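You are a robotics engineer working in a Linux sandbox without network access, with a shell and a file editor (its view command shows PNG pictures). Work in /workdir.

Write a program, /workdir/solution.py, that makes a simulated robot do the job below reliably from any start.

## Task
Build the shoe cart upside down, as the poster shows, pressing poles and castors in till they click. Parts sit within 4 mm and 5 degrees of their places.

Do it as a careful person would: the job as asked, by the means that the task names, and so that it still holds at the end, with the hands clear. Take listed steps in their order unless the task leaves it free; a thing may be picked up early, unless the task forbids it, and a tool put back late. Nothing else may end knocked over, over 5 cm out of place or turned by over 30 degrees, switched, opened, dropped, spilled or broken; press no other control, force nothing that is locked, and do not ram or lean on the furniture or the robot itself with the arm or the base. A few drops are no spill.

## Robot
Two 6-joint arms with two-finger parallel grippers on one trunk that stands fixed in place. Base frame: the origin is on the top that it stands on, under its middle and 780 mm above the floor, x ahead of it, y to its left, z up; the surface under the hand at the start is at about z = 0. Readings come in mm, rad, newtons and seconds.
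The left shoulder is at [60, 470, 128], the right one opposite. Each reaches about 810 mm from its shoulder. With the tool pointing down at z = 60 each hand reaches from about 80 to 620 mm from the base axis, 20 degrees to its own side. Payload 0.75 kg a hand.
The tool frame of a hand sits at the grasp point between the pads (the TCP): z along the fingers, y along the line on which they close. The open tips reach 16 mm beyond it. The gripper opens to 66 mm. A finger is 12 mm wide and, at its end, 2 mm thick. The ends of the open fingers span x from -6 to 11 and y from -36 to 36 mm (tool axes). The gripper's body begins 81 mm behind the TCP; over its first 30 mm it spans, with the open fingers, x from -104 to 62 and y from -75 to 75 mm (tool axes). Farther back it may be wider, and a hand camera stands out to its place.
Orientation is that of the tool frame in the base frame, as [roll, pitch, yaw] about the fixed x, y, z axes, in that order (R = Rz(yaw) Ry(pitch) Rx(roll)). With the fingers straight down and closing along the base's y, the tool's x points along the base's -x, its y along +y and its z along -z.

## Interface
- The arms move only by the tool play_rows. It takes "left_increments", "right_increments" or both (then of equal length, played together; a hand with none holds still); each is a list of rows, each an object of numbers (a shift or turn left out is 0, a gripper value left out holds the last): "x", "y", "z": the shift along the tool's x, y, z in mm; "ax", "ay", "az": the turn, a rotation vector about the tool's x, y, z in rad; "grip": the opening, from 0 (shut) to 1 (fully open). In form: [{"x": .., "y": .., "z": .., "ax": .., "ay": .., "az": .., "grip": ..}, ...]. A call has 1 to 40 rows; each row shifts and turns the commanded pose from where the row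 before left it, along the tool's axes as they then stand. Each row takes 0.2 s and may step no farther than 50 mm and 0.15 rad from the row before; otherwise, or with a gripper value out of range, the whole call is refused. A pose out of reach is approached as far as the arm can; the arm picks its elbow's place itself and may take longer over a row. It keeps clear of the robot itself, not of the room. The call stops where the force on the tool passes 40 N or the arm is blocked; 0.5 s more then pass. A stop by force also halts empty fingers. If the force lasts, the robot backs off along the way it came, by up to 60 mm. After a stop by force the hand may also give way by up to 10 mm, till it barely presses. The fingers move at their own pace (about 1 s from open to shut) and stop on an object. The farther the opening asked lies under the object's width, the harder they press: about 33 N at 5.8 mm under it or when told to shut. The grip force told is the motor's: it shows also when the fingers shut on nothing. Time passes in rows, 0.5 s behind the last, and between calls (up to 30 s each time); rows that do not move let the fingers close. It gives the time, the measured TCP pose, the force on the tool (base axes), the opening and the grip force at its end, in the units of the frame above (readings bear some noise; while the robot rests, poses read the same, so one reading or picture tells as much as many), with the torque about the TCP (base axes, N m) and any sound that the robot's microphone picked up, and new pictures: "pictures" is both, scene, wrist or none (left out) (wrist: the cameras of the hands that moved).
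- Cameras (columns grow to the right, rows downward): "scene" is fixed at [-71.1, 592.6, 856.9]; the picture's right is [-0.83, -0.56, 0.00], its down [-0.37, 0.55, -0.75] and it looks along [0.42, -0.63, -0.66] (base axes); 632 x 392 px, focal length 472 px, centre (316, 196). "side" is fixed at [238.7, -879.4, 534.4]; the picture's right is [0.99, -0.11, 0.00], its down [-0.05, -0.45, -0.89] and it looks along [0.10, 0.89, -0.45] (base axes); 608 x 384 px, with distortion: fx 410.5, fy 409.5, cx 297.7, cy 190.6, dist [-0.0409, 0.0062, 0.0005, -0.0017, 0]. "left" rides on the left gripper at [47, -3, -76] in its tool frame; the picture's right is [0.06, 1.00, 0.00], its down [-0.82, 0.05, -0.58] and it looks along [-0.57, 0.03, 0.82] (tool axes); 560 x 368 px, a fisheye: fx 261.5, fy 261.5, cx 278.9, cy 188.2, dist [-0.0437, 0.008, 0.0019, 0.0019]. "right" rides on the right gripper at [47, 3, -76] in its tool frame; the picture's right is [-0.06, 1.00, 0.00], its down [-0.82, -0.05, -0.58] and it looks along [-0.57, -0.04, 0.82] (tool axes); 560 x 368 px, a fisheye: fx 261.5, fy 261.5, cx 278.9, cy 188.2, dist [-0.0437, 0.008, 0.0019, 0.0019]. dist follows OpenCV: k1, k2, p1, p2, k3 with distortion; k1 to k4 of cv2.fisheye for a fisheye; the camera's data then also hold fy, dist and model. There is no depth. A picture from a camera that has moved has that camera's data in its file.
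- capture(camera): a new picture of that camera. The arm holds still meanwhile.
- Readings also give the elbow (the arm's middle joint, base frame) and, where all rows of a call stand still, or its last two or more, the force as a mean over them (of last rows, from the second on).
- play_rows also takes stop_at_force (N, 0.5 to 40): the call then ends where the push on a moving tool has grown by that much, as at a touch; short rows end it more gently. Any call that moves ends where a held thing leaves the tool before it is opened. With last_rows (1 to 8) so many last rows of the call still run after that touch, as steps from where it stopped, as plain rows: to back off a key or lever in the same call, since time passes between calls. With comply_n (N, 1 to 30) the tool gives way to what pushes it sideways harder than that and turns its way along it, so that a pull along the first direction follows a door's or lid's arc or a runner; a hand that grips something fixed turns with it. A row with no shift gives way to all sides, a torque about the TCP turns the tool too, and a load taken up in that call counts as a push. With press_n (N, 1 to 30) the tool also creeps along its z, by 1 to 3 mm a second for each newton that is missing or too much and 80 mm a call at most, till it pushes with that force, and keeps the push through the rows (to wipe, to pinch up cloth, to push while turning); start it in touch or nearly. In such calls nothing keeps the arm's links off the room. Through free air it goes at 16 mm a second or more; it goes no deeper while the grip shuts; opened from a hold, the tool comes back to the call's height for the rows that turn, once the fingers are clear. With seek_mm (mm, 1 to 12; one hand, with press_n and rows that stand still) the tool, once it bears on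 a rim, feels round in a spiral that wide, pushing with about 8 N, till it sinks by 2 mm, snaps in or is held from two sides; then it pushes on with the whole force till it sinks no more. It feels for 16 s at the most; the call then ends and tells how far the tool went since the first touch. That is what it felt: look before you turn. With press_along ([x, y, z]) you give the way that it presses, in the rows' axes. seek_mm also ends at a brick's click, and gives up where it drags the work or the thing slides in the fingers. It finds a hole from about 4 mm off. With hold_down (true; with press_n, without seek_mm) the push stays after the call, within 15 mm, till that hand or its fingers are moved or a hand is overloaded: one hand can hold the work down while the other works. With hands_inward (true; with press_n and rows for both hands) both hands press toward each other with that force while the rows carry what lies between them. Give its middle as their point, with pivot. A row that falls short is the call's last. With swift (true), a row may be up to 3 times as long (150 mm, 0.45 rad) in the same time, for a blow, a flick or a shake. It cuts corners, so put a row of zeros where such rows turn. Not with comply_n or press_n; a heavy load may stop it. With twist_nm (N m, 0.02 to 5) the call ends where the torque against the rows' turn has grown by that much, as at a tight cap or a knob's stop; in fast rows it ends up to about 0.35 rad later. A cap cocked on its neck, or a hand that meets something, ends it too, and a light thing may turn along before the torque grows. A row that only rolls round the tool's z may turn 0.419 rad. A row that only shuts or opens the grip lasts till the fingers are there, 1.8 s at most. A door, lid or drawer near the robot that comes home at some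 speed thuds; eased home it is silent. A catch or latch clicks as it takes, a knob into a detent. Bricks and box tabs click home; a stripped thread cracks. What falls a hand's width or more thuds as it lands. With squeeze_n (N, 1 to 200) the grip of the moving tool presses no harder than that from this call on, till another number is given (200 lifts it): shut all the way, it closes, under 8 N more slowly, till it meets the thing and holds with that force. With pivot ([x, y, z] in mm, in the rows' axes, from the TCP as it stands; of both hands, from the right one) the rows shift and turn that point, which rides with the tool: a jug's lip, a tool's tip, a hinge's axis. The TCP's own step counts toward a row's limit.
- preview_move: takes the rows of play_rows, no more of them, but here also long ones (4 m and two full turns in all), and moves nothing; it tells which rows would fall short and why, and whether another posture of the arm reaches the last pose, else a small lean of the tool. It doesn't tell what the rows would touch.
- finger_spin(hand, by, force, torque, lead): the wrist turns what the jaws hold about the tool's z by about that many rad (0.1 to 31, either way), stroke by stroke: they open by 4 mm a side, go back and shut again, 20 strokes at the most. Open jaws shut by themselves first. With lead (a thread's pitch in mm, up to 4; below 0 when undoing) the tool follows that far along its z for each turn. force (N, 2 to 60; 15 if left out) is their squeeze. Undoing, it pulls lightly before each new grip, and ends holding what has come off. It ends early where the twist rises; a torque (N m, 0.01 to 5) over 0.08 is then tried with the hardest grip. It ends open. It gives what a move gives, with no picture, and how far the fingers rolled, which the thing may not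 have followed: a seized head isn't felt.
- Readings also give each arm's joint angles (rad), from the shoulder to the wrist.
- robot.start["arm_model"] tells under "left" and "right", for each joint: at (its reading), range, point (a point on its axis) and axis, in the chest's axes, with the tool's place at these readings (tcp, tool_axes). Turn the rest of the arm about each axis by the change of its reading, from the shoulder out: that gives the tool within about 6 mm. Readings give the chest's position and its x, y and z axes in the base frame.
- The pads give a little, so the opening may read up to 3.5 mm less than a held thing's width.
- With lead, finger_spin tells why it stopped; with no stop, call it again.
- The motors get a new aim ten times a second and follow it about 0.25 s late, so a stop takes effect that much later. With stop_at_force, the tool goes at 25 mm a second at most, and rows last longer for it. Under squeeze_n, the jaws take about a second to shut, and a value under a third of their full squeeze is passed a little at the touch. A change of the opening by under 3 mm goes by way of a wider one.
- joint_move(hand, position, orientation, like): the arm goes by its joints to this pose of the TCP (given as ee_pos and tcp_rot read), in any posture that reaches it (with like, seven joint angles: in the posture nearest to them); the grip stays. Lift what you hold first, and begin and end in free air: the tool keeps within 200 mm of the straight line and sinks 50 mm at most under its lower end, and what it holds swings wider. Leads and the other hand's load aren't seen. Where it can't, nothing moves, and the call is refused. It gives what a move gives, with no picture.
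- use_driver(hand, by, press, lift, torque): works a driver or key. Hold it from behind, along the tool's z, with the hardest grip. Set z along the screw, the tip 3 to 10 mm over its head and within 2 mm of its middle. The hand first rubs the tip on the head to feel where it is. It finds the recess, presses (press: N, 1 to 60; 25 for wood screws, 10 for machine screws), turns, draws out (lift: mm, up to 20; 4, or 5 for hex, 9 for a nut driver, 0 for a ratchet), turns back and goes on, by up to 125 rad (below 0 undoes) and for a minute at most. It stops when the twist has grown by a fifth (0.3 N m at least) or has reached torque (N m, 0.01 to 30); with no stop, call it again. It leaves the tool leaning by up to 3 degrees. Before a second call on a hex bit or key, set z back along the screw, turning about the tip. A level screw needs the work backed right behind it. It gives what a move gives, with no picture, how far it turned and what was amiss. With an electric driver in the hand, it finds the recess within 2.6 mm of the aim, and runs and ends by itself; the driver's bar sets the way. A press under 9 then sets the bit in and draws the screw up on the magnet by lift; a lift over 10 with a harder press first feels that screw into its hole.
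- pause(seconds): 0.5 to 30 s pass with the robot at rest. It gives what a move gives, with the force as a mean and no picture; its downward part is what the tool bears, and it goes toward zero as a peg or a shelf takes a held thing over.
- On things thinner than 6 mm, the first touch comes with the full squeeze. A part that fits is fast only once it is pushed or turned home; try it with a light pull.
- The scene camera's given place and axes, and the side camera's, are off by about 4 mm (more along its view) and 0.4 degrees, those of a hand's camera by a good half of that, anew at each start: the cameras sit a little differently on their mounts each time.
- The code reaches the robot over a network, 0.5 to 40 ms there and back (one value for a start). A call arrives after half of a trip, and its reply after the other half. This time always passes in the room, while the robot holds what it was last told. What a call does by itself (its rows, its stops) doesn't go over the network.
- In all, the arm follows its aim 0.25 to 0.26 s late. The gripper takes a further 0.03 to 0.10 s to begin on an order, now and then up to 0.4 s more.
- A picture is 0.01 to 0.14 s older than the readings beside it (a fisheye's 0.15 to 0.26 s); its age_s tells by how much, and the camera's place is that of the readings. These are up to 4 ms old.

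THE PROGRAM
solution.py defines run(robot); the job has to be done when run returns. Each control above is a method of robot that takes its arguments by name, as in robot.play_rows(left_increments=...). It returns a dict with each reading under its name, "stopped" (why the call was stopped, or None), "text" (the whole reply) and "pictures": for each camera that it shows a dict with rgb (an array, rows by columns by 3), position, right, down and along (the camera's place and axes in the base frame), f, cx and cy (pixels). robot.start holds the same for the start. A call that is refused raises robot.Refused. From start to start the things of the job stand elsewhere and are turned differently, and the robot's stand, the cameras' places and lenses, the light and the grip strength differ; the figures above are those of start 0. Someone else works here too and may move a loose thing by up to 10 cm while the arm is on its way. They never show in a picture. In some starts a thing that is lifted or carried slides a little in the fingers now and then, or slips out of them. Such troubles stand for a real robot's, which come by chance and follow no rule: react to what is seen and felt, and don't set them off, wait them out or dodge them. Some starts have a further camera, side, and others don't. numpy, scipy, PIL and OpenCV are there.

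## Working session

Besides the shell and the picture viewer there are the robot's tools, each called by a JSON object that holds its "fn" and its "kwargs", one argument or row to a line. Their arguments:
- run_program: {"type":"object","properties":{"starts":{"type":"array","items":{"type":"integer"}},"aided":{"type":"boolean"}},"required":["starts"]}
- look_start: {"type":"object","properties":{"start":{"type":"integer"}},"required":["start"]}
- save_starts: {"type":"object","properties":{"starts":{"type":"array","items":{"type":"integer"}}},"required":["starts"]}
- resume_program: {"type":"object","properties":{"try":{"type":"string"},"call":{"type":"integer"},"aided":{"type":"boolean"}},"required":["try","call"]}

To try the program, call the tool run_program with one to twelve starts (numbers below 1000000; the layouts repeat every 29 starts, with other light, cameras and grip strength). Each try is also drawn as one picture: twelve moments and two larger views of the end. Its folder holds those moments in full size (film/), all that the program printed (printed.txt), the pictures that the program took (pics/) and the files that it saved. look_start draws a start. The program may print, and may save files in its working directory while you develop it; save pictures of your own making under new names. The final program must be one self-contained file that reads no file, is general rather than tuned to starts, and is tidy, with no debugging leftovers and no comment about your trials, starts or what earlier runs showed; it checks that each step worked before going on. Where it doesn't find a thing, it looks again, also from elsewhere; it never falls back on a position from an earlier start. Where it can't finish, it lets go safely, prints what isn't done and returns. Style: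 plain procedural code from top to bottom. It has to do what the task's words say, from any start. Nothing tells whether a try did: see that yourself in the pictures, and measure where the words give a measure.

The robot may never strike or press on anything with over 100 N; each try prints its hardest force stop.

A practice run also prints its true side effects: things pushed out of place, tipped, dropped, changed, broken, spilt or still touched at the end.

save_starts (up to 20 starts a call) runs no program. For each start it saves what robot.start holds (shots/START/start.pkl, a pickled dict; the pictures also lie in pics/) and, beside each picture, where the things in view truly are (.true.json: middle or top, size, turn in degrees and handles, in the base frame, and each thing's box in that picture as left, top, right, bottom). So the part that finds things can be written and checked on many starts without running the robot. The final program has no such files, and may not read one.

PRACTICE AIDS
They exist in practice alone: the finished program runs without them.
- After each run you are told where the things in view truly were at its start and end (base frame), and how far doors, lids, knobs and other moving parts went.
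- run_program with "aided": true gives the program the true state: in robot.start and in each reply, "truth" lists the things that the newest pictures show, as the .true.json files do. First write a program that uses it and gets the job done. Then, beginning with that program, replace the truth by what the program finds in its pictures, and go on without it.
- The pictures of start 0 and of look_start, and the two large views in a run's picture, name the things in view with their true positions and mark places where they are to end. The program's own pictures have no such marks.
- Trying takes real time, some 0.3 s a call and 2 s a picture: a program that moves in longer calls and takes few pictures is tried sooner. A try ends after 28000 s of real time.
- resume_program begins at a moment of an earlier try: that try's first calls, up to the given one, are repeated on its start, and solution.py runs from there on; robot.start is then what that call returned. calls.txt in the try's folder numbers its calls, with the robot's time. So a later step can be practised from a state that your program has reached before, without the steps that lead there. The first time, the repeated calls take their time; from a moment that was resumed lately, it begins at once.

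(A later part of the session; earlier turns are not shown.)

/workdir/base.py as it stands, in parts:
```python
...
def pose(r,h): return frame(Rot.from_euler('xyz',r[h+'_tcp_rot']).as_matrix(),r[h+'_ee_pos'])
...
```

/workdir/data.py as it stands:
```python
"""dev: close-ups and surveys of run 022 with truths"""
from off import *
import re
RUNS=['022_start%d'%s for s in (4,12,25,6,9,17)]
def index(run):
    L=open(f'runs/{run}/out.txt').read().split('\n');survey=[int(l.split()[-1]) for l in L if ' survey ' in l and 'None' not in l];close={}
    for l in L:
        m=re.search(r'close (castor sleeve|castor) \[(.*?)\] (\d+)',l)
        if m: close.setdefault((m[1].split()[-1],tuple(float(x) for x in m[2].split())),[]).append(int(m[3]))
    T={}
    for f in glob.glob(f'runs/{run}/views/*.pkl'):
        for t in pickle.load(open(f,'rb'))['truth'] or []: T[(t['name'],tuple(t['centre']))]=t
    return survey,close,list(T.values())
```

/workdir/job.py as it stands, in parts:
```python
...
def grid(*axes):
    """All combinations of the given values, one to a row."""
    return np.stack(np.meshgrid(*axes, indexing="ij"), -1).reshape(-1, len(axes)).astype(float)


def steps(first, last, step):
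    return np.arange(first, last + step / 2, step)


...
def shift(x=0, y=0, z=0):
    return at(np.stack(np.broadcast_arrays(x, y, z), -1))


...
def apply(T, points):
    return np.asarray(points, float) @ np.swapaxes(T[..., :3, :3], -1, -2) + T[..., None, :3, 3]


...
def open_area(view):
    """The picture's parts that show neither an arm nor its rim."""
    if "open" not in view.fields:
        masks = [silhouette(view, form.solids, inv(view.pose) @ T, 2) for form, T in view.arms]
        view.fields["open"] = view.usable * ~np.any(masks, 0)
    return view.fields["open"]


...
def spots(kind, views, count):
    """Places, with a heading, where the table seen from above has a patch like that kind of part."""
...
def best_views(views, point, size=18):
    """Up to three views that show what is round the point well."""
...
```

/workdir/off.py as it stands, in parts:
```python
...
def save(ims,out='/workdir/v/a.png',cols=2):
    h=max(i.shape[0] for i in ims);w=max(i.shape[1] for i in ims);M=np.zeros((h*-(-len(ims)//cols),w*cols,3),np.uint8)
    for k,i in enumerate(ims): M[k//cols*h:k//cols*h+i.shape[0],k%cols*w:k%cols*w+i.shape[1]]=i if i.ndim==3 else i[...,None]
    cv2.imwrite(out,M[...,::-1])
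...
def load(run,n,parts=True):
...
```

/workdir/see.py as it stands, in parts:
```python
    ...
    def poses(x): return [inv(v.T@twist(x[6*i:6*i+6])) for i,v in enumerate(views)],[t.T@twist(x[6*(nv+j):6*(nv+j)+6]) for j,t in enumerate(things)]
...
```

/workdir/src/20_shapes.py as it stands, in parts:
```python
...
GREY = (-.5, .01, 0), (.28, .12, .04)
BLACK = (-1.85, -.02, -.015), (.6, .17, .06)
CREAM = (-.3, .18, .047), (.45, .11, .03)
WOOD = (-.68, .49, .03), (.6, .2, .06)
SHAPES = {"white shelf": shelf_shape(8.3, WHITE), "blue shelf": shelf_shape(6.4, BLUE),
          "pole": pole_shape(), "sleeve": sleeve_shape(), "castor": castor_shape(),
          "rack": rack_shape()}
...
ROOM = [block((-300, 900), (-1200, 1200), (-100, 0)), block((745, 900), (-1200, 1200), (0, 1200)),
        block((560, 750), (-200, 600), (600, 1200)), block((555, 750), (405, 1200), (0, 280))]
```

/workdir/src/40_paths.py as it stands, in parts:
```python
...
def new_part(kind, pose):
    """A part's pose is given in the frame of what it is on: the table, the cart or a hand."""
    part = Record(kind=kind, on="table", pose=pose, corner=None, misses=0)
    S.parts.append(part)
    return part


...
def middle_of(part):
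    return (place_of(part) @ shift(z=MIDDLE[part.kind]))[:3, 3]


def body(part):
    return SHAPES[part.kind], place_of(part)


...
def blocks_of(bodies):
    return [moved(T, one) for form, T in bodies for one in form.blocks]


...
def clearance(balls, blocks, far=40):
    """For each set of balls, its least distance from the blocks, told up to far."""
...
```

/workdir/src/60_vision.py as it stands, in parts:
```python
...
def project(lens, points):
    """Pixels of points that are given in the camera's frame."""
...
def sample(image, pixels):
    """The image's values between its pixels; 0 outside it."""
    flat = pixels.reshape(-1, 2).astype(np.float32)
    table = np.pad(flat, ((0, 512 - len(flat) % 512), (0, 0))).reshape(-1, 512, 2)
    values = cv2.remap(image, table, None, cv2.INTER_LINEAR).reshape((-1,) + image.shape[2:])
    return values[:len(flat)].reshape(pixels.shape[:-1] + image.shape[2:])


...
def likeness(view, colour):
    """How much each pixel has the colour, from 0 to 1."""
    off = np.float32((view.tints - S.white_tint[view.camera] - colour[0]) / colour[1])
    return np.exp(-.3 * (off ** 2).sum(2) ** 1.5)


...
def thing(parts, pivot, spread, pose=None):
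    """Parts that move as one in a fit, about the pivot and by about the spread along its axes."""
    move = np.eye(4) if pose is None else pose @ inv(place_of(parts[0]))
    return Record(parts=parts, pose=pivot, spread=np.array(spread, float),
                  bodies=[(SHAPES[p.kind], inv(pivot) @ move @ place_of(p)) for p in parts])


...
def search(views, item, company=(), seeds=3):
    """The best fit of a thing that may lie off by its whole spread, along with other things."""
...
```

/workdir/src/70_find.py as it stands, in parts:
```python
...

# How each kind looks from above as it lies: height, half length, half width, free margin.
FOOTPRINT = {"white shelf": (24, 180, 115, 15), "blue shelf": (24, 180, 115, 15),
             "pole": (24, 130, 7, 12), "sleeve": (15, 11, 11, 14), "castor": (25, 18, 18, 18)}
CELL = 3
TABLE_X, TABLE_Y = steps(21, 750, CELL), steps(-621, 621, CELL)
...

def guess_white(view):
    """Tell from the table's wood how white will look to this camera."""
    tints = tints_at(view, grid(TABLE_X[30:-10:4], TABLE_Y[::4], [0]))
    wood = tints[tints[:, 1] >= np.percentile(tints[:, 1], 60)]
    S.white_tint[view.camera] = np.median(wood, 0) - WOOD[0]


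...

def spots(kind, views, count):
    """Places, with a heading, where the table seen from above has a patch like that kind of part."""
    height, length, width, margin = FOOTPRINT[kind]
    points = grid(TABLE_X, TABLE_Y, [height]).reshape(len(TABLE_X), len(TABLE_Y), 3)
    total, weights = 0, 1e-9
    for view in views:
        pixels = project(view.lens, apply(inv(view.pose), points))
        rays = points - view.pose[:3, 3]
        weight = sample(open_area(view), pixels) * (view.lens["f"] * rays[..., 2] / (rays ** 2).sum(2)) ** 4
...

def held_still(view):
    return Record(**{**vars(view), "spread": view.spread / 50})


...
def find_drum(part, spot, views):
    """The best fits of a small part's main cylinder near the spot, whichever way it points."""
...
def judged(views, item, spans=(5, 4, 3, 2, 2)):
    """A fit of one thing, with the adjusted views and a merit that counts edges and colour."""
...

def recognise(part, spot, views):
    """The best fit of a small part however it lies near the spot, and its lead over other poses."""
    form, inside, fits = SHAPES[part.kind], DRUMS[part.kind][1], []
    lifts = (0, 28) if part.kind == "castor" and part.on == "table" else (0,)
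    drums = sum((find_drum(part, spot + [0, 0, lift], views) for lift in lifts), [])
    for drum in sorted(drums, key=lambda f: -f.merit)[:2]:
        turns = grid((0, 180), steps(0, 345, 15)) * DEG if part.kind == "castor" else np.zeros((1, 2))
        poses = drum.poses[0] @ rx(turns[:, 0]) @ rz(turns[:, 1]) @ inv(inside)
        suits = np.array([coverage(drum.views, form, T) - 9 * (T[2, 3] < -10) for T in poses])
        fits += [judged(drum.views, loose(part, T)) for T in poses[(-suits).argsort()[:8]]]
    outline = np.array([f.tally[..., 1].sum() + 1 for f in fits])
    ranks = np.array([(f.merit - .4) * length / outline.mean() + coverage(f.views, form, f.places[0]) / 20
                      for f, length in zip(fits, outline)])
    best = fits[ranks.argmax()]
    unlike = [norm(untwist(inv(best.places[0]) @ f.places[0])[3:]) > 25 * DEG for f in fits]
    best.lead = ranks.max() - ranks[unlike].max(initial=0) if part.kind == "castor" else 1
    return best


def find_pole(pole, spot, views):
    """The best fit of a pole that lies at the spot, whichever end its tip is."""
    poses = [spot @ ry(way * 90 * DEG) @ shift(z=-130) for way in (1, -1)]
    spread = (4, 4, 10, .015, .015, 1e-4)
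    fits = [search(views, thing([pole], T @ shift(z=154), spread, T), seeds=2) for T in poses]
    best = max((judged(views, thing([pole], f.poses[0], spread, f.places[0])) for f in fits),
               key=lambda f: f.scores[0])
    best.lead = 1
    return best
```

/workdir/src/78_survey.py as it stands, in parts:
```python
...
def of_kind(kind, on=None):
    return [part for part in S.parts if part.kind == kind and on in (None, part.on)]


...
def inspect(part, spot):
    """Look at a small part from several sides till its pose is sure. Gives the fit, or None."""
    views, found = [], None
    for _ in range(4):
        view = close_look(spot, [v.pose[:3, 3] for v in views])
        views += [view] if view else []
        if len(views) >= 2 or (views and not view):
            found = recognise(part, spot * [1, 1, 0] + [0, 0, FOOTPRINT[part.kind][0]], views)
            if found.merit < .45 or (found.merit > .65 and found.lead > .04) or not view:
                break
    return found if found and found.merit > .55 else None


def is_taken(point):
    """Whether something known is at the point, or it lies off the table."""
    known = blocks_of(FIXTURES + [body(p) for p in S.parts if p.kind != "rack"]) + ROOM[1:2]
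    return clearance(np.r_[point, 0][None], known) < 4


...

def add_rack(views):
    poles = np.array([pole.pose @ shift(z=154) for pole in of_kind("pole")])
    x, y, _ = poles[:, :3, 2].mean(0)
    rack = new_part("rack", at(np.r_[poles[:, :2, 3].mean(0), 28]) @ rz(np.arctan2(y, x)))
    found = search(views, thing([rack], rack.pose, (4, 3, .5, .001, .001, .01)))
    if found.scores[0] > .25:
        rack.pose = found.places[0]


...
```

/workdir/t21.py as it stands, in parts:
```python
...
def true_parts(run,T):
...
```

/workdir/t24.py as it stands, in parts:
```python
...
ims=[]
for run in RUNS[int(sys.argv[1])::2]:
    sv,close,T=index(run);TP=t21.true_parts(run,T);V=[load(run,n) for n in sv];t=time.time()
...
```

```bash
cd /workdir; cat > t25.py <<'E'
from data import *
import t21,sys
ims=[]
for run in RUNS:
    sv,close,T=index(run);TP=t21.true_parts(run,T);V=[load(run,n) for n in sv]
    kind='sleeve';height=15
    points = grid(TABLE_X, TABLE_Y, [height]).reshape(len(TABLE_X), len(TABLE_Y), 3)
    total, weights,rgb = 0, 1e-9,0
    for view in V:
        pixels = project(view.lens, apply(inv(view.pose), points))
        rays = points - view.pose[:3, 3]
        weight = sample(open_area(view), pixels) * (view.lens["f"] * rays[..., 2] / (rays ** 2).sum(2)) ** 4
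        total, weights = total + weight * sample(likeness(view, SHAPES[kind].colour), pixels), weights + weight;rgb=rgb+weight[...,None]*sample(view.rgb,pixels)
    plan=total/weights
    for im in ((rgb/weights[...,None]).astype(np.uint8),np.dstack([plan*255]*3).astype(np.uint8)):
        im=np.ascontiguousarray(im)
        for t in TP:
            if t[0]=='sleeve': cv2.circle(im,(int((t[2][1]+621)/3),int((t[2][0]-21)/3)),10,(0,255,0),1)
        for k,s in enumerate(spots(kind,V,9)): cv2.circle(im,(int((s[1,3]+621)/3),int((s[0,3]-21)/3)),7,(255,0,0),1)
        ims.append(cv2.resize(im[::-1,::-1][:,100:400],None,fx=1.4,fy=1.4))
    print(run,[(t[2].round().tolist(),[np.round(sample(v.tints,project(v.lens,apply(inv(v.pose),[t[2]])))[0]-S.white_tint['right'],2).tolist() for v in best_views(V,t[2])[:1]]) for t in TP if t[0]=='sleeve'])
save(ims,cols=4)
E
python t25.py
```

```text
022_start4 [([210.0, -25.0, 11.0], [[-1.3300000429153442, -0.029999999329447746, -0.009999999776482582]]), ([308.0, -133.0, 25.0], [[-1.850000023841858, 0.09000000357627869, -0.029999999329447746]]), ([381.0, -136.0, 25.0], [[-2.950000047683716, 0.029999999329447746, -0.07000000029802322]]), ([594.0, -137.0, 17.0], [[-2.809999942779541, -0.03999999910593033, 0.029999999329447746]])]
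022_start12 [([245.0, -214.0, 25.0], [[-2.9700000286102295, -0.029999999329447746, -0.009999999776482582]]), ([548.0, -220.0, 11.0], [[-1.1100000143051147, -0.05000000074505806, -0.029999999329447746]]), ([377.0, -195.0, 25.0], [[-1.0700000524520874, -0.019999999552965164, -0.009999999776482582]]), ([424.0, -186.0, 25.0], [[-1.3799999952316284, 0.03999999910593033, -0.009999999776482582]])]
022_start25 [([389.0, -170.0, 25.0], [[-2.5399999618530273, 0.23999999463558197, -0.029999999329447746]]), ([152.0, -89.0, 11.0], [[-0.8399999737739563, -0.05999999865889549, -0.019999999552965164]]), ([581.0, -242.0, 17.0], [[-1.840000033378601, 0.17000000178813934, -0.029999999329447746]]), ([441.0, -164.0, 25.0], [[-2.9600000381469727, -0.009999999776482582, -0.05000000074505806]])]
022_start6 [([504.0, -212.0, 25.0], [[-0.8700000047683716, -0.029999999329447746, -0.019999999552965164]]), ([434.0, -223.0, 25.0], [[-2.4800000190734863, 0.10999999940395355, -0.019999999552965164]]), ([181.0, -150.0, 11.0], [[-1.0299999713897705, -0.05000000074505806, -0.009999999776482582]]), ([620.0, -152.0, 17.0], [[-2.9000000953674316, 0.05000000074505806, -0.07000000029802322]])]
022_start9 [([174.0, -214.0, 11.0], [[-1.340000033378601, -0.09000000357627869, -0.03999999910593033]]), ([350.0, -215.0, 25.0], [[-1.5700000524520874, -0.1599999964237213, -0.019999999552965164]]), ([608.0, -123.0, 17.0], [[-2.6700000762939453, 0.23000000417232513, -0.07999999821186066]]), ([436.0, -147.0, 25.0], [[-2.430000066757202, -0.07000000029802322, 0.009999999776482582]])]
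022_start17 [([432.0, -187.0, 25.0], [[-1.7100000381469727, 0.07000000029802322, -0.009999999776482582]]), ([501.0, -97.0, 25.0], [[-2.0, 0.07000000029802322, -0.029999999329447746]]), ([555.0, -127.0, 17.0], [[-2.4700000286102295, 0.09000000357627869, -0.009999999776482582]]), ([534.0, -150.0, 11.0], [[-1.2899999618530273, -0.05999999865889549, -0.009999999776482582]])]
```

View /workdir/v/a.png

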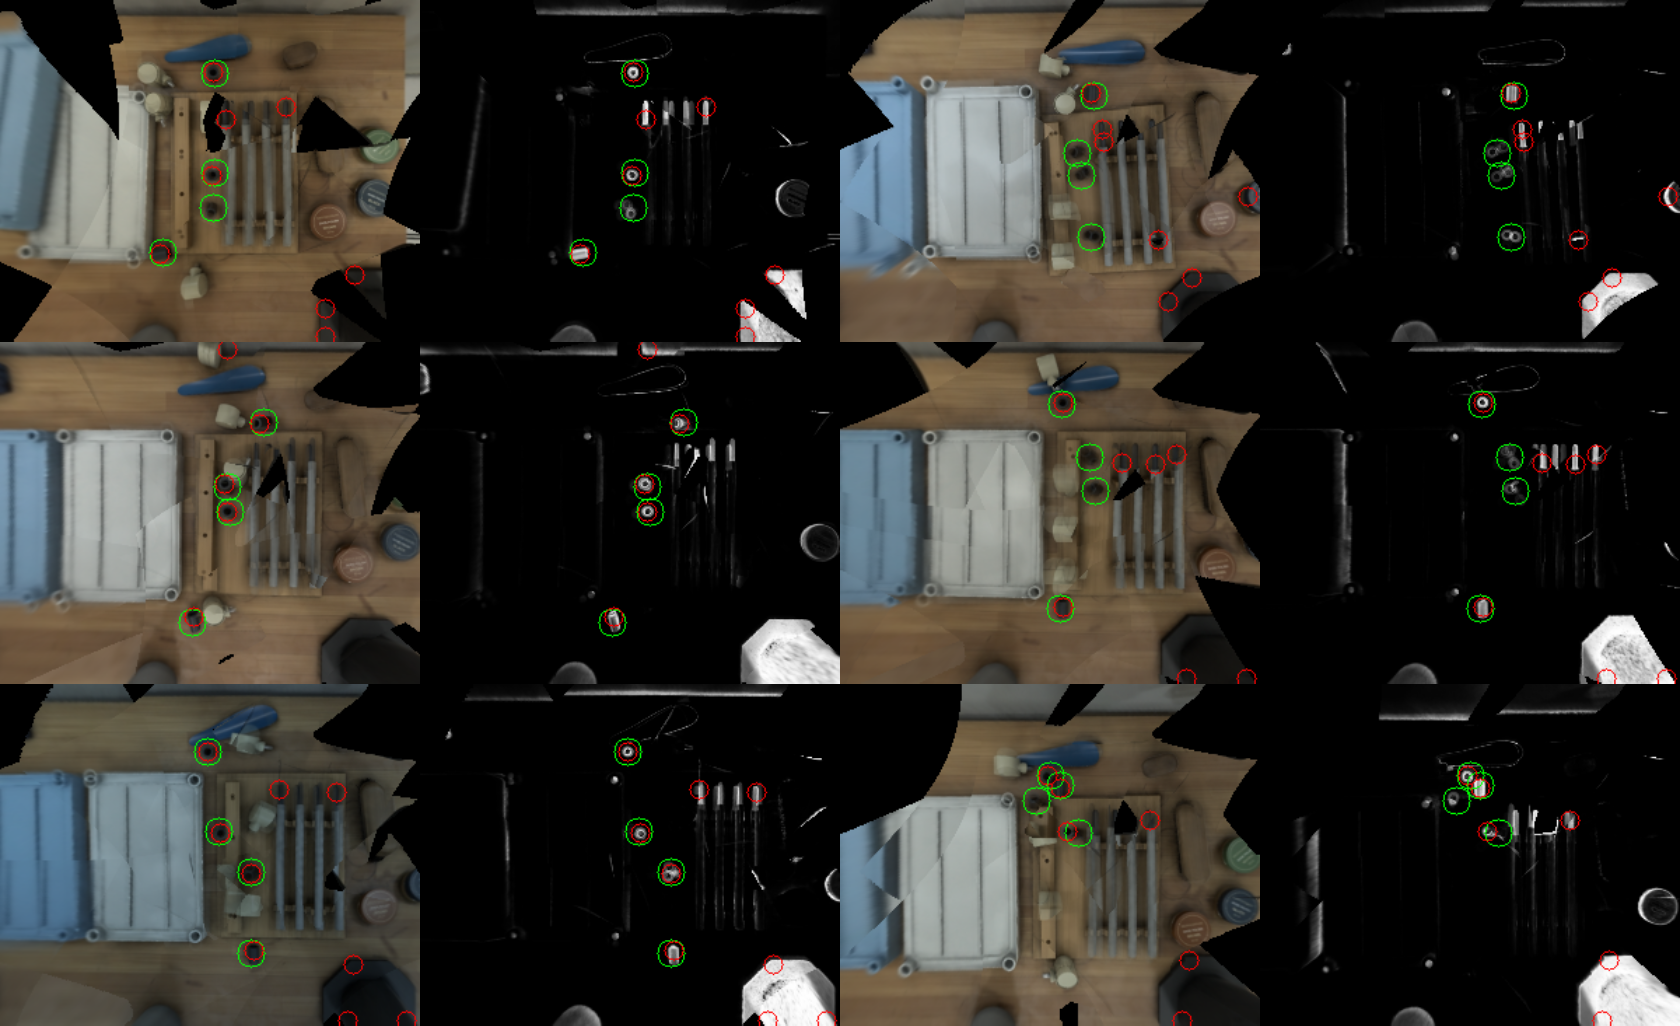

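```bash
cd /workdir; python - <<'E'
import re
p='src/70_find.py';s=open(p).read()
a=s.index('# How each kind looks from above');b=s.index('CELL = 3')
s=s[:a]+'''# How each kind looks from above as it lies: heights, half length, half width, free margin.
FOOTPRINT = {"white shelf": ((24,), 180, 115, 15), "blue shelf": ((24,), 180, 115, 15),
             "pole": ((10, 28), 130, 7, 12), "sleeve": ((14, 25, 36), 11, 11, 14),
             "castor": ((26, 44, 62), 18, 18, 18)}
'''+s[b:]
a=s.index('def spots(');b=s.index('def held_still')
s=s[:a]+'''def colour_plan(colour, views, height):
    """How much the level at that height has the colour, seen from above."""
    points = grid(TABLE_X, TABLE_Y, [height]).reshape(len(TABLE_X), len(TABLE_Y), 3)
    total, weights = 3e-10, 1e-9
    for view in views:
        pixels = project(view.lens, apply(inv(view.pose), points))
        rays = points - view.pose[:3, 3]
        sharpness = view.lens["f"] * rays[..., 2] / (rays ** 2).sum(2)
        weight = sample(open_area(view), pixels) * sharpness ** 4
        total, weights = total + weight * sample(likeness(view, colour), pixels), weights + weight
    return np.float32(total / weights)


def spots(kind, views, count, known=()):
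    """Places, with a heading, where the table has a patch like that kind, off the known blocks."""
    heights, length, width, margin = FOOTPRINT[kind]
    cells, count_out = grid(TABLE_X, TABLE_Y, [24]), int((np.hypot(length, width) + margin) / CELL)
    side = CELL * steps(-count_out, count_out, 1)
    plans = [colour_plan(SHAPES[kind].colour, views, height) for height in heights]
    response, best = np.zeros(len(cells)), np.zeros((len(cells), 2))
    for yaw in steps(-90, 88, 2) * DEG if length > width else [0]:
        x, y, _ = np.abs(apply(rz(-yaw), grid(side, side, [0]))).T.reshape(3, len(side), -1)
        out = np.maximum(x - length, y - width) if length > width else np.hypot(x, y) - width
        inside, around = out <= 0, (out > margin / 3) & (out < margin)
        kernel = inside / inside.sum() - around / around.sum()
        for height, plan in zip(heights, plans):
            here = cv2.filter2D(plan, -1, kernel, borderType=cv2.BORDER_CONSTANT).ravel()
            best[here > response], response = (height, yaw), np.maximum(here, response)
    cells[:, 2], result = best[:, 0], []
    response[clearance(np.c_[cells, 0 * response][:, None], known) < 5] = 0
    while len(result) < count and response.max() > .12:
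        result.append(at(cells[response.argmax()]) @ rz(best[response.argmax(), 1]))
        x, y, _ = np.abs(apply(inv(result[-1]), cells)).T
        response[(x < length + margin) & (y < width + margin)] = 0
    return result


'''+s[b:]
s=s.replace('''    lifts = (0, 28) if part.kind == "castor" and part.on == "table" else (0,)
    drums = sum((find_drum(part, spot + [0, 0, lift], views) for lift in lifts), [])
    for drum in sorted(drums, key=lambda f: -f.merit)[:2]:''','''    for drum in find_drum(part, spot, views)[:2]:''')
a=s.index('def find_pole')
s=s[:a]+'''def find_pole(pole, spot, views):
    """The best fit of a pole that lies at the spot. Its tip is at the darker end."""
    tip = grid([0], [0], steps(265, 305, 5))
    pose = max((spot @ ry(way * 90 * DEG) @ shift(z=-130) for way in (1, -1)), key=lambda T: sum(
        colour_at(view, BLACK, apply(T, tip)).sum() for view in views))
    spread = (3, 3, 10, .015, .015, 1e-4)
    found = search(views, thing([pole], pose @ shift(z=154), spread, pose))
    found = judged(views, thing([pole], found.poses[0], spread, found.places[0]))
    found.lead = 1
    return found


'''
s=s.replace('''def guess_white(view):''','''def colour_at(view, colour, points):
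    pixels = project(view.lens, apply(inv(view.pose), points))
    return sample(likeness(view, colour) * open_area(view), pixels)


def guess_white(view):''')
open(p,'w').write(s)
p='src/60_vision.py';s=open(p).read()
s=s.replace('''    off = np.float32((view.tints - S.white_tint[view.camera] - colour[0]) / colour[1])
    return np.exp(-.3 * (off ** 2).sum(2) ** 1.5)
''','''    if colour not in view.fields:
        tints = np.maximum(view.tints - S.white_tint[view.camera], [DARKEST, -9, -9])
        view.fields[colour] = np.exp(-.3 * np.float32(((tints - colour[0]) / colour[1]) ** 2).sum(2) ** 1.5)
    return view.fields[colour]
''')
open(p,'w').write(s)
p='src/20_shapes.py';s=open(p).read()
s=s.replace("BLACK = (-1.85, -.02, -.015), (.6, .17, .06)","BLACK = (-1.65, .01, -.015), (.6, .18, .06)")
s=s.replace("WOOD = (-.68, .49, .03), (.6, .2, .06)\n","WOOD = (-.68, .49, .03), (.6, .2, .06)\nDARKEST = -1.9\n")
open(p,'w').write(s)
p='src/78_survey.py';s=open(p).read()
a=s.index('def is_taken');b=s.index('def add_rack')
s=s[:a]+'''def known_blocks():
    return blocks_of(FIXTURES + [body(p) for p in S.parts if p.kind != "rack"]) + ROOM[1:2]


def add_found(kind, views):
    """Note the parts of a kind that the views show and that are not known yet."""
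    part, finds = Record(kind=kind, on="table", pose=np.eye(4)), []
    for spot in spots(kind, views, 7 - len(of_kind(kind)), known_blocks()):
        near = best_views(views, spot[:3, 3], 90 if kind == "pole" else 18)
        if near:
            finds.append(find_pole(part, spot, near) if kind == "pole"
                         else recognise(part, spot[:3, 3], near))
    for found in sorted(finds, key=lambda f: -f.merit):
        part.pose = found.places[0]
        free = clearance(np.r_[middle_of(part), 0][None], known_blocks()) > 4
        if free and len(of_kind(kind)) < 4 and found.merit > .42:
            if kind != "pole" and (found.merit < .7 or len(found.views) < 2):
                found = inspect(part, middle_of(part))
            if found and found.merit > .55:
                new_part(kind, found.places[0])


'''+s[b:]
s=s.replace("recognise(part, spot * [1, 1, 0] + [0, 0, FOOTPRINT[part.kind][0]], views)","recognise(part, spot, views)")
open(p,'w').write(s)
E
sed -i 's/^for run in RUNS\[int(sys.argv\[1\])::2\]:/for run in RUNS[int(sys.argv[1])::2]:/' t24.py
(python t24.py 0 > o5.txt 2>&1 & python t24.py 1 > o6.txt 2>&1; wait); cat o5.txt o6.txt
```

```text
022_start4 [[-3.0, 1.0, 2.0, np.float64(1.0)], [-4.0, 1.0, 0.0, np.float64(1.0)], [-3.0, 1.0, 1.0, np.float64(1.0)], [-50.0, 1.0, 1.0, np.float64(-1.0)]]
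rack [ 385.01 -234.35   29.07] [ 369.96 -233.08   29.14]
c0.63/2 c0.74/2 c0.70/2 c1.11/2 FALSE[ 607. -561.   29.] c0.55/1 FALSE[ 752. -390.   37.] c0.28/1 FALSE[ 597. -520.   65.] c0.52/1   inspect castor [518. -20.  22.]
  inspect castor [587.  -3.  24.]
  inspect castor [ 607. -574.   32.]
  inspect castor [ 597. -532.   69.]
s0.94/1 s0.88/2 s0.89/3 s0.76/3 FALSE[ 179. -433.   38.] s0.38/1 FALSE[ 108. -375.   35.] s0.42/1 FALSE[ 504. -157.   18.] s0.43/1   inspect sleeve [ 587. -136.   23.]
  inspect sleeve [ 504. -157.   18.]
[4, 2, 3] 7.784168004989624
022_start25 [[-3.0, -3.0, 1.0, np.float64(1.0)], [-5.0, -2.0, 3.0, np.float64(1.0)], [-3.0, -3.0, 4.0, np.float64(1.0)], [-5.0, -2.0, -3.0, np.float64(-1.0)]]
rack [ 387.17 -285.84   29.02] [ 381.2  -285.5    29.43]
FALSE[ 584. -174.   41.] c0.53/2 c0.73/2 FALSE[ 696. -135.   49.] c0.64/1 FALSE[ 196. -137.   51.] c0.52/1 c0.81/1 FALSE[ 171. -134.    2.] c0.63/1 FALSE[624. 535.  14.] c0.56/1   inspect castor [ 729. -133.   31.]
  inspect castor [ 704. -126.   55.]
  inspect castor [ 161. -142.    2.]
  inspect castor [617. 546.  11.]
  inspect castor [ 594. -167.   35.]
  inspect castor [ 197. -126.   44.]
s0.75/3 s0.86/3 s0.76/2 s0.81/1 FALSE[ 738. -168.   12.] s0.53/1 FALSE[ 48. 626.  47.] s0.24/1   inspect sleeve [153. -93.  13.]
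  inspect sleeve [ 738. -168.   12.]
[4, 1, 3] 6.948755741119385
022_start9 [[-5.0, -7.0, -1.0, np.float64(1.0)], [-5.0, -7.0, -2.0, np.float64(1.0)], [-3.0, -5.0, -4.0, np.float64(1.0)], [-5.0, -6.0, -3.0, np.float64(1.0)]]
rack [ 389.48 -336.7    27.77] [ 380.77 -339.27   25.36]
c0.85/3 c0.82/3 c0.93/3 c0.86/2 FALSE[ 620. -241.   51.] c0.44/1 FALSE[36. 43. 69.] c0.40/2 s0.85/2 s0.85/2 s0.83/3 s0.88/3 FALSE[  23. -548.   25.] s0.32/1 FALSE[ 26. -56.  29.] s0.28/1 [4, 4, 4] 8.702418088912964
022_start12 [[2.0, -1.0, 0.0, np.float64(1.0)], [3.0, -2.0, 0.0, np.float64(1.0)], [2.0, -2.0, 1.0, np.float64(1.0)], [-44.0, -5.0, -0.0, np.float64(-1.0)]]
rack [ 347.85 -303.65   27.62] [ 331.63 -307.22   28.3 ]
c0.87/3 c0.99/2 c0.81/3 c0.73/3 FALSE[ 608. -169.   54.] c0.61/1 FALSE[ 730. -318.   64.] c0.25/1 FALSE[ 193. -153.   38.] c0.38/2 s0.91/3 s0.92/3 s0.86/3 s0.94/3 FALSE[ 155. -494.   35.] s0.35/1 FALSE[ 475. -237.   28.] s0.38/2 [4, 4, 4] 9.437708377838135
022_start6 [[-3.0, -4.0, 2.0, np.float64(1.0)], [-2.0, -4.0, 2.0, np.float64(1.0)], [-49.0, -2.0, 2.0, np.float64(-1.0)], [-47.0, -3.0, 3.0, np.float64(-1.0)]]
rack [ 368.72 -330.17   27.76] [ 359.73 -336.03   30.38]
c1.05/1 c0.87/3 c0.82/3 c0.85/3 c1.04/1 FALSE[ 242. -152.   29.] c0.39/3 FALSE[31. 87. 66.] c0.42/2   inspect castor [ 676. -130.   36.]
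  inspect castor [ 681. -128.   33.]
  inspect castor [18. 86. 62.]
s0.87/2 s0.86/3 s0.84/3 s0.88/3 FALSE[ 46. 619.  33.] s0.23/1 FALSE[ 506. -401.   27.] s0.32/1 [4, 3, 4] 9.476232290267944
022_start17 [[-2.0, 1.0, 1.0, np.float64(1.0)], [1.0, 1.0, -1.0, np.float64(1.0)], [1.0, 1.0, -1.0, np.float64(1.0)], [-49.0, 1.0, 1.0, np.float64(-1.0)]]
rack [ 339.52 -280.36   28.58] [ 323.08 -281.81   28.01]
c0.85/3 FALSE[ 164. -153.   49.] c0.50/1 c0.85/2 c0.66/2 FALSE[ 135. -161.   13.] c0.70/1 FALSE[ 333. -609.   61.] c0.51/1 FALSE[ 432. -129.   65.] c0.61/1   inspect castor [ 123. -154.   10.]
  inspect castor [ 421. -107.   63.]
  inspect castor [ 442. -136.   71.]
  inspect castor [ 343. -614.   54.]
  inspect castor [ 155. -144.   53.]
s0.74/3 s0.81/3 s0.82/3 s0.79/3 FALSE[ 466. -223.   30.] s0.39/3 [4, 2, 4] 8.115722894668579
```

```bash
cd /workdir; cat > t26.py <<'E'
from data import *
import t21,sys
for run in RUNS[:4]:
    sv,close,T=index(run);TP=t21.true_parts(run,T);V=[load(run,n) for n in sv]
    for spot in spots('pole',V,5,known_blocks()):
        tip = grid([0], [0], steps(265, 305, 5))
        print(run,spot[:3,3],[[round(float(colour_at(v,BLACK,apply(spot @ ry(way * 90 * DEG) @ shift(z=-130),tip)).sum()),1) for v in V] for way in (1,-1)],[v.n-16 for v in best_views(V,spot[:3,3],90)])
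    print([t[2] for t in TP if t[0]=='pole'])
E
python t26.py
```

```text
022_start4 [ 357. -294.   28.] [[0.0, 0.0, 0.6, 8.8, 7.7, 0.0], [0.0, 0.0, 0.0, 0.0, 0.0, 0.0]] [4, 5]
022_start4 [ 360. -213.   28.] [[0.2, 0.0, 5.4, 8.7, 8.3, 0.0], [0.0, 0.0, 0.0, 0.0, 0.0, 0.0]] [4, 1]
022_start4 [ 357. -252.   28.] [[0.0, 0.0, 7.7, 8.8, 7.9, 0.0], [0.0, 0.1, 0.0, 0.0, 0.0, 0.0]] [4, 5]
022_start4 [ 357. -174.   28.] [[0.0, 0.0, 0.9, 7.8, 0.0, 0.0], [0.0, 0.0, 0.0, 0.0, 0.0, 0.0]] [1, 4, 0]
022_start4 [474. 426.  28.] [[0.2, 0.0, 0.0, 0.0, 0.0, 0.0], [0.4, 0.0, 0.0, 0.0, 0.0, 0.0]] []
[array([ 385., -174.,   28.]), array([ 385., -214.,   28.]), array([ 385., -254.,   28.]), array([ 385., -294.,   28.])]
022_start12 [ 321. -327.   28.] [[0.0, 0.0, 0.0, 0.1, 1.5, 0.0], [0.0, 0.0, 0.0, 0.0, 0.0, 0.0]] [4, 5]
022_start12 [ 321. -369.   28.] [[0.0, 0.0, 0.0, 0.1, 5.3, 0.0], [0.0, 0.0, 0.0, 0.0, 0.0, 0.0]] [4, 5]
022_start12 [ 312. -249.   28.] [[0.0, 0.0, 7.5, 0.1, 0.0, 0.0], [0.0, 0.0, 0.0, 0.0, 0.0, 0.0]] [4, 5, 0]
022_start12 [ 318. -288.   28.] [[0.0, 0.0, 1.0, 0.0, 0.0, 0.0], [0.0, 0.0, 0.0, 0.0, 0.0, 0.0]] [4]
022_start12 [738. 111.  10.] [[0.0, 0.0, 1.7, 0.0, 0.0, 0.0], [0.0, 0.0, 0.0, 0.0, 0.0, 0.0]] []
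[array([ 337., -245.,   28.]), array([ 340., -285.,   28.]), array([ 342., -325.,   28.]), array([ 345., -364.,   28.])]
022_start25 [ 360. -345.   28.] [[0.0, 0.0, 0.0, 7.7, 7.6, 0.0], [0.0, 0.0, 0.0, 0.0, 0.0, 0.0]] [5]
022_start25 [ 360. -306.   28.] [[0.0, 0.0, 0.0, 6.6, 7.8, 0.0], [0.0, 0.1, 0.0, 0.0, 0.0, 0.0]] [4, 1, 5]
022_start25 [ 357. -225.   28.] [[0.0, 5.9, 4.9, 8.8, 0.0, 0.0], [0.0, 0.1, 0.0, 0.0, 0.0, 0.0]] [1, 5]
022_start25 [ 351. -267.   28.] [[0.0, 2.1, 0.0, 0.0, 0.0, 0.0], [0.0, 0.0, 0.0, 0.0, 0.0, 0.0]] [1, 4]
022_start25 [ 738. -291.   28.] [[0.0, 0.0, 0.0, 1.2, 0.0, 0.0], [0.0, 0.0, 1.1, 0.0, 0.0, 0.0]] []
[array([ 385., -223.,   28.]), array([ 385., -263.,   28.]), array([ 385., -303.,   28.]), array([ 385., -343.,   28.])]
022_start6 [ 357. -357.   28.] [[0.0, 0.0, 0.0, 7.4, 0.0, 0.0], [0.0, 0.0, 0.0, 0.0, 0.0, 0.0]] [4]
022_start6 [ 360. -399.   28.] [[0.0, 0.0, 0.0, 8.0, 1.7, 0.0], [0.0, 0.0, 0.0, 0.0, 0.0, 0.0]] [4]
022_start6 [ 357. -315.   28.] [[0.0, 0.0, 6.8, 8.0, 0.0, 0.0], [0.0, 0.0, 0.0, 0.0, 0.0, 0.0]] [4, 1]
022_start6 [ 357. -276.   28.] [[0.0, 0.0, 8.5, 1.1, 0.0, 0.0], [0.0, 0.0, 0.0, 0.0, 0.0, 0.0]] [1, 4, 5]
022_start6 [ 738. -285.   28.] [[0.0, 0.0, 3.2, 0.0, 0.0, 0.0], [0.0, 0.0, 0.0, 1.8, 0.0, 0.0]] []
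[array([ 385., -273.,   28.]), array([ 385., -313.,   28.]), array([ 385., -353.,   28.]), array([ 385., -393.,   28.])]
```

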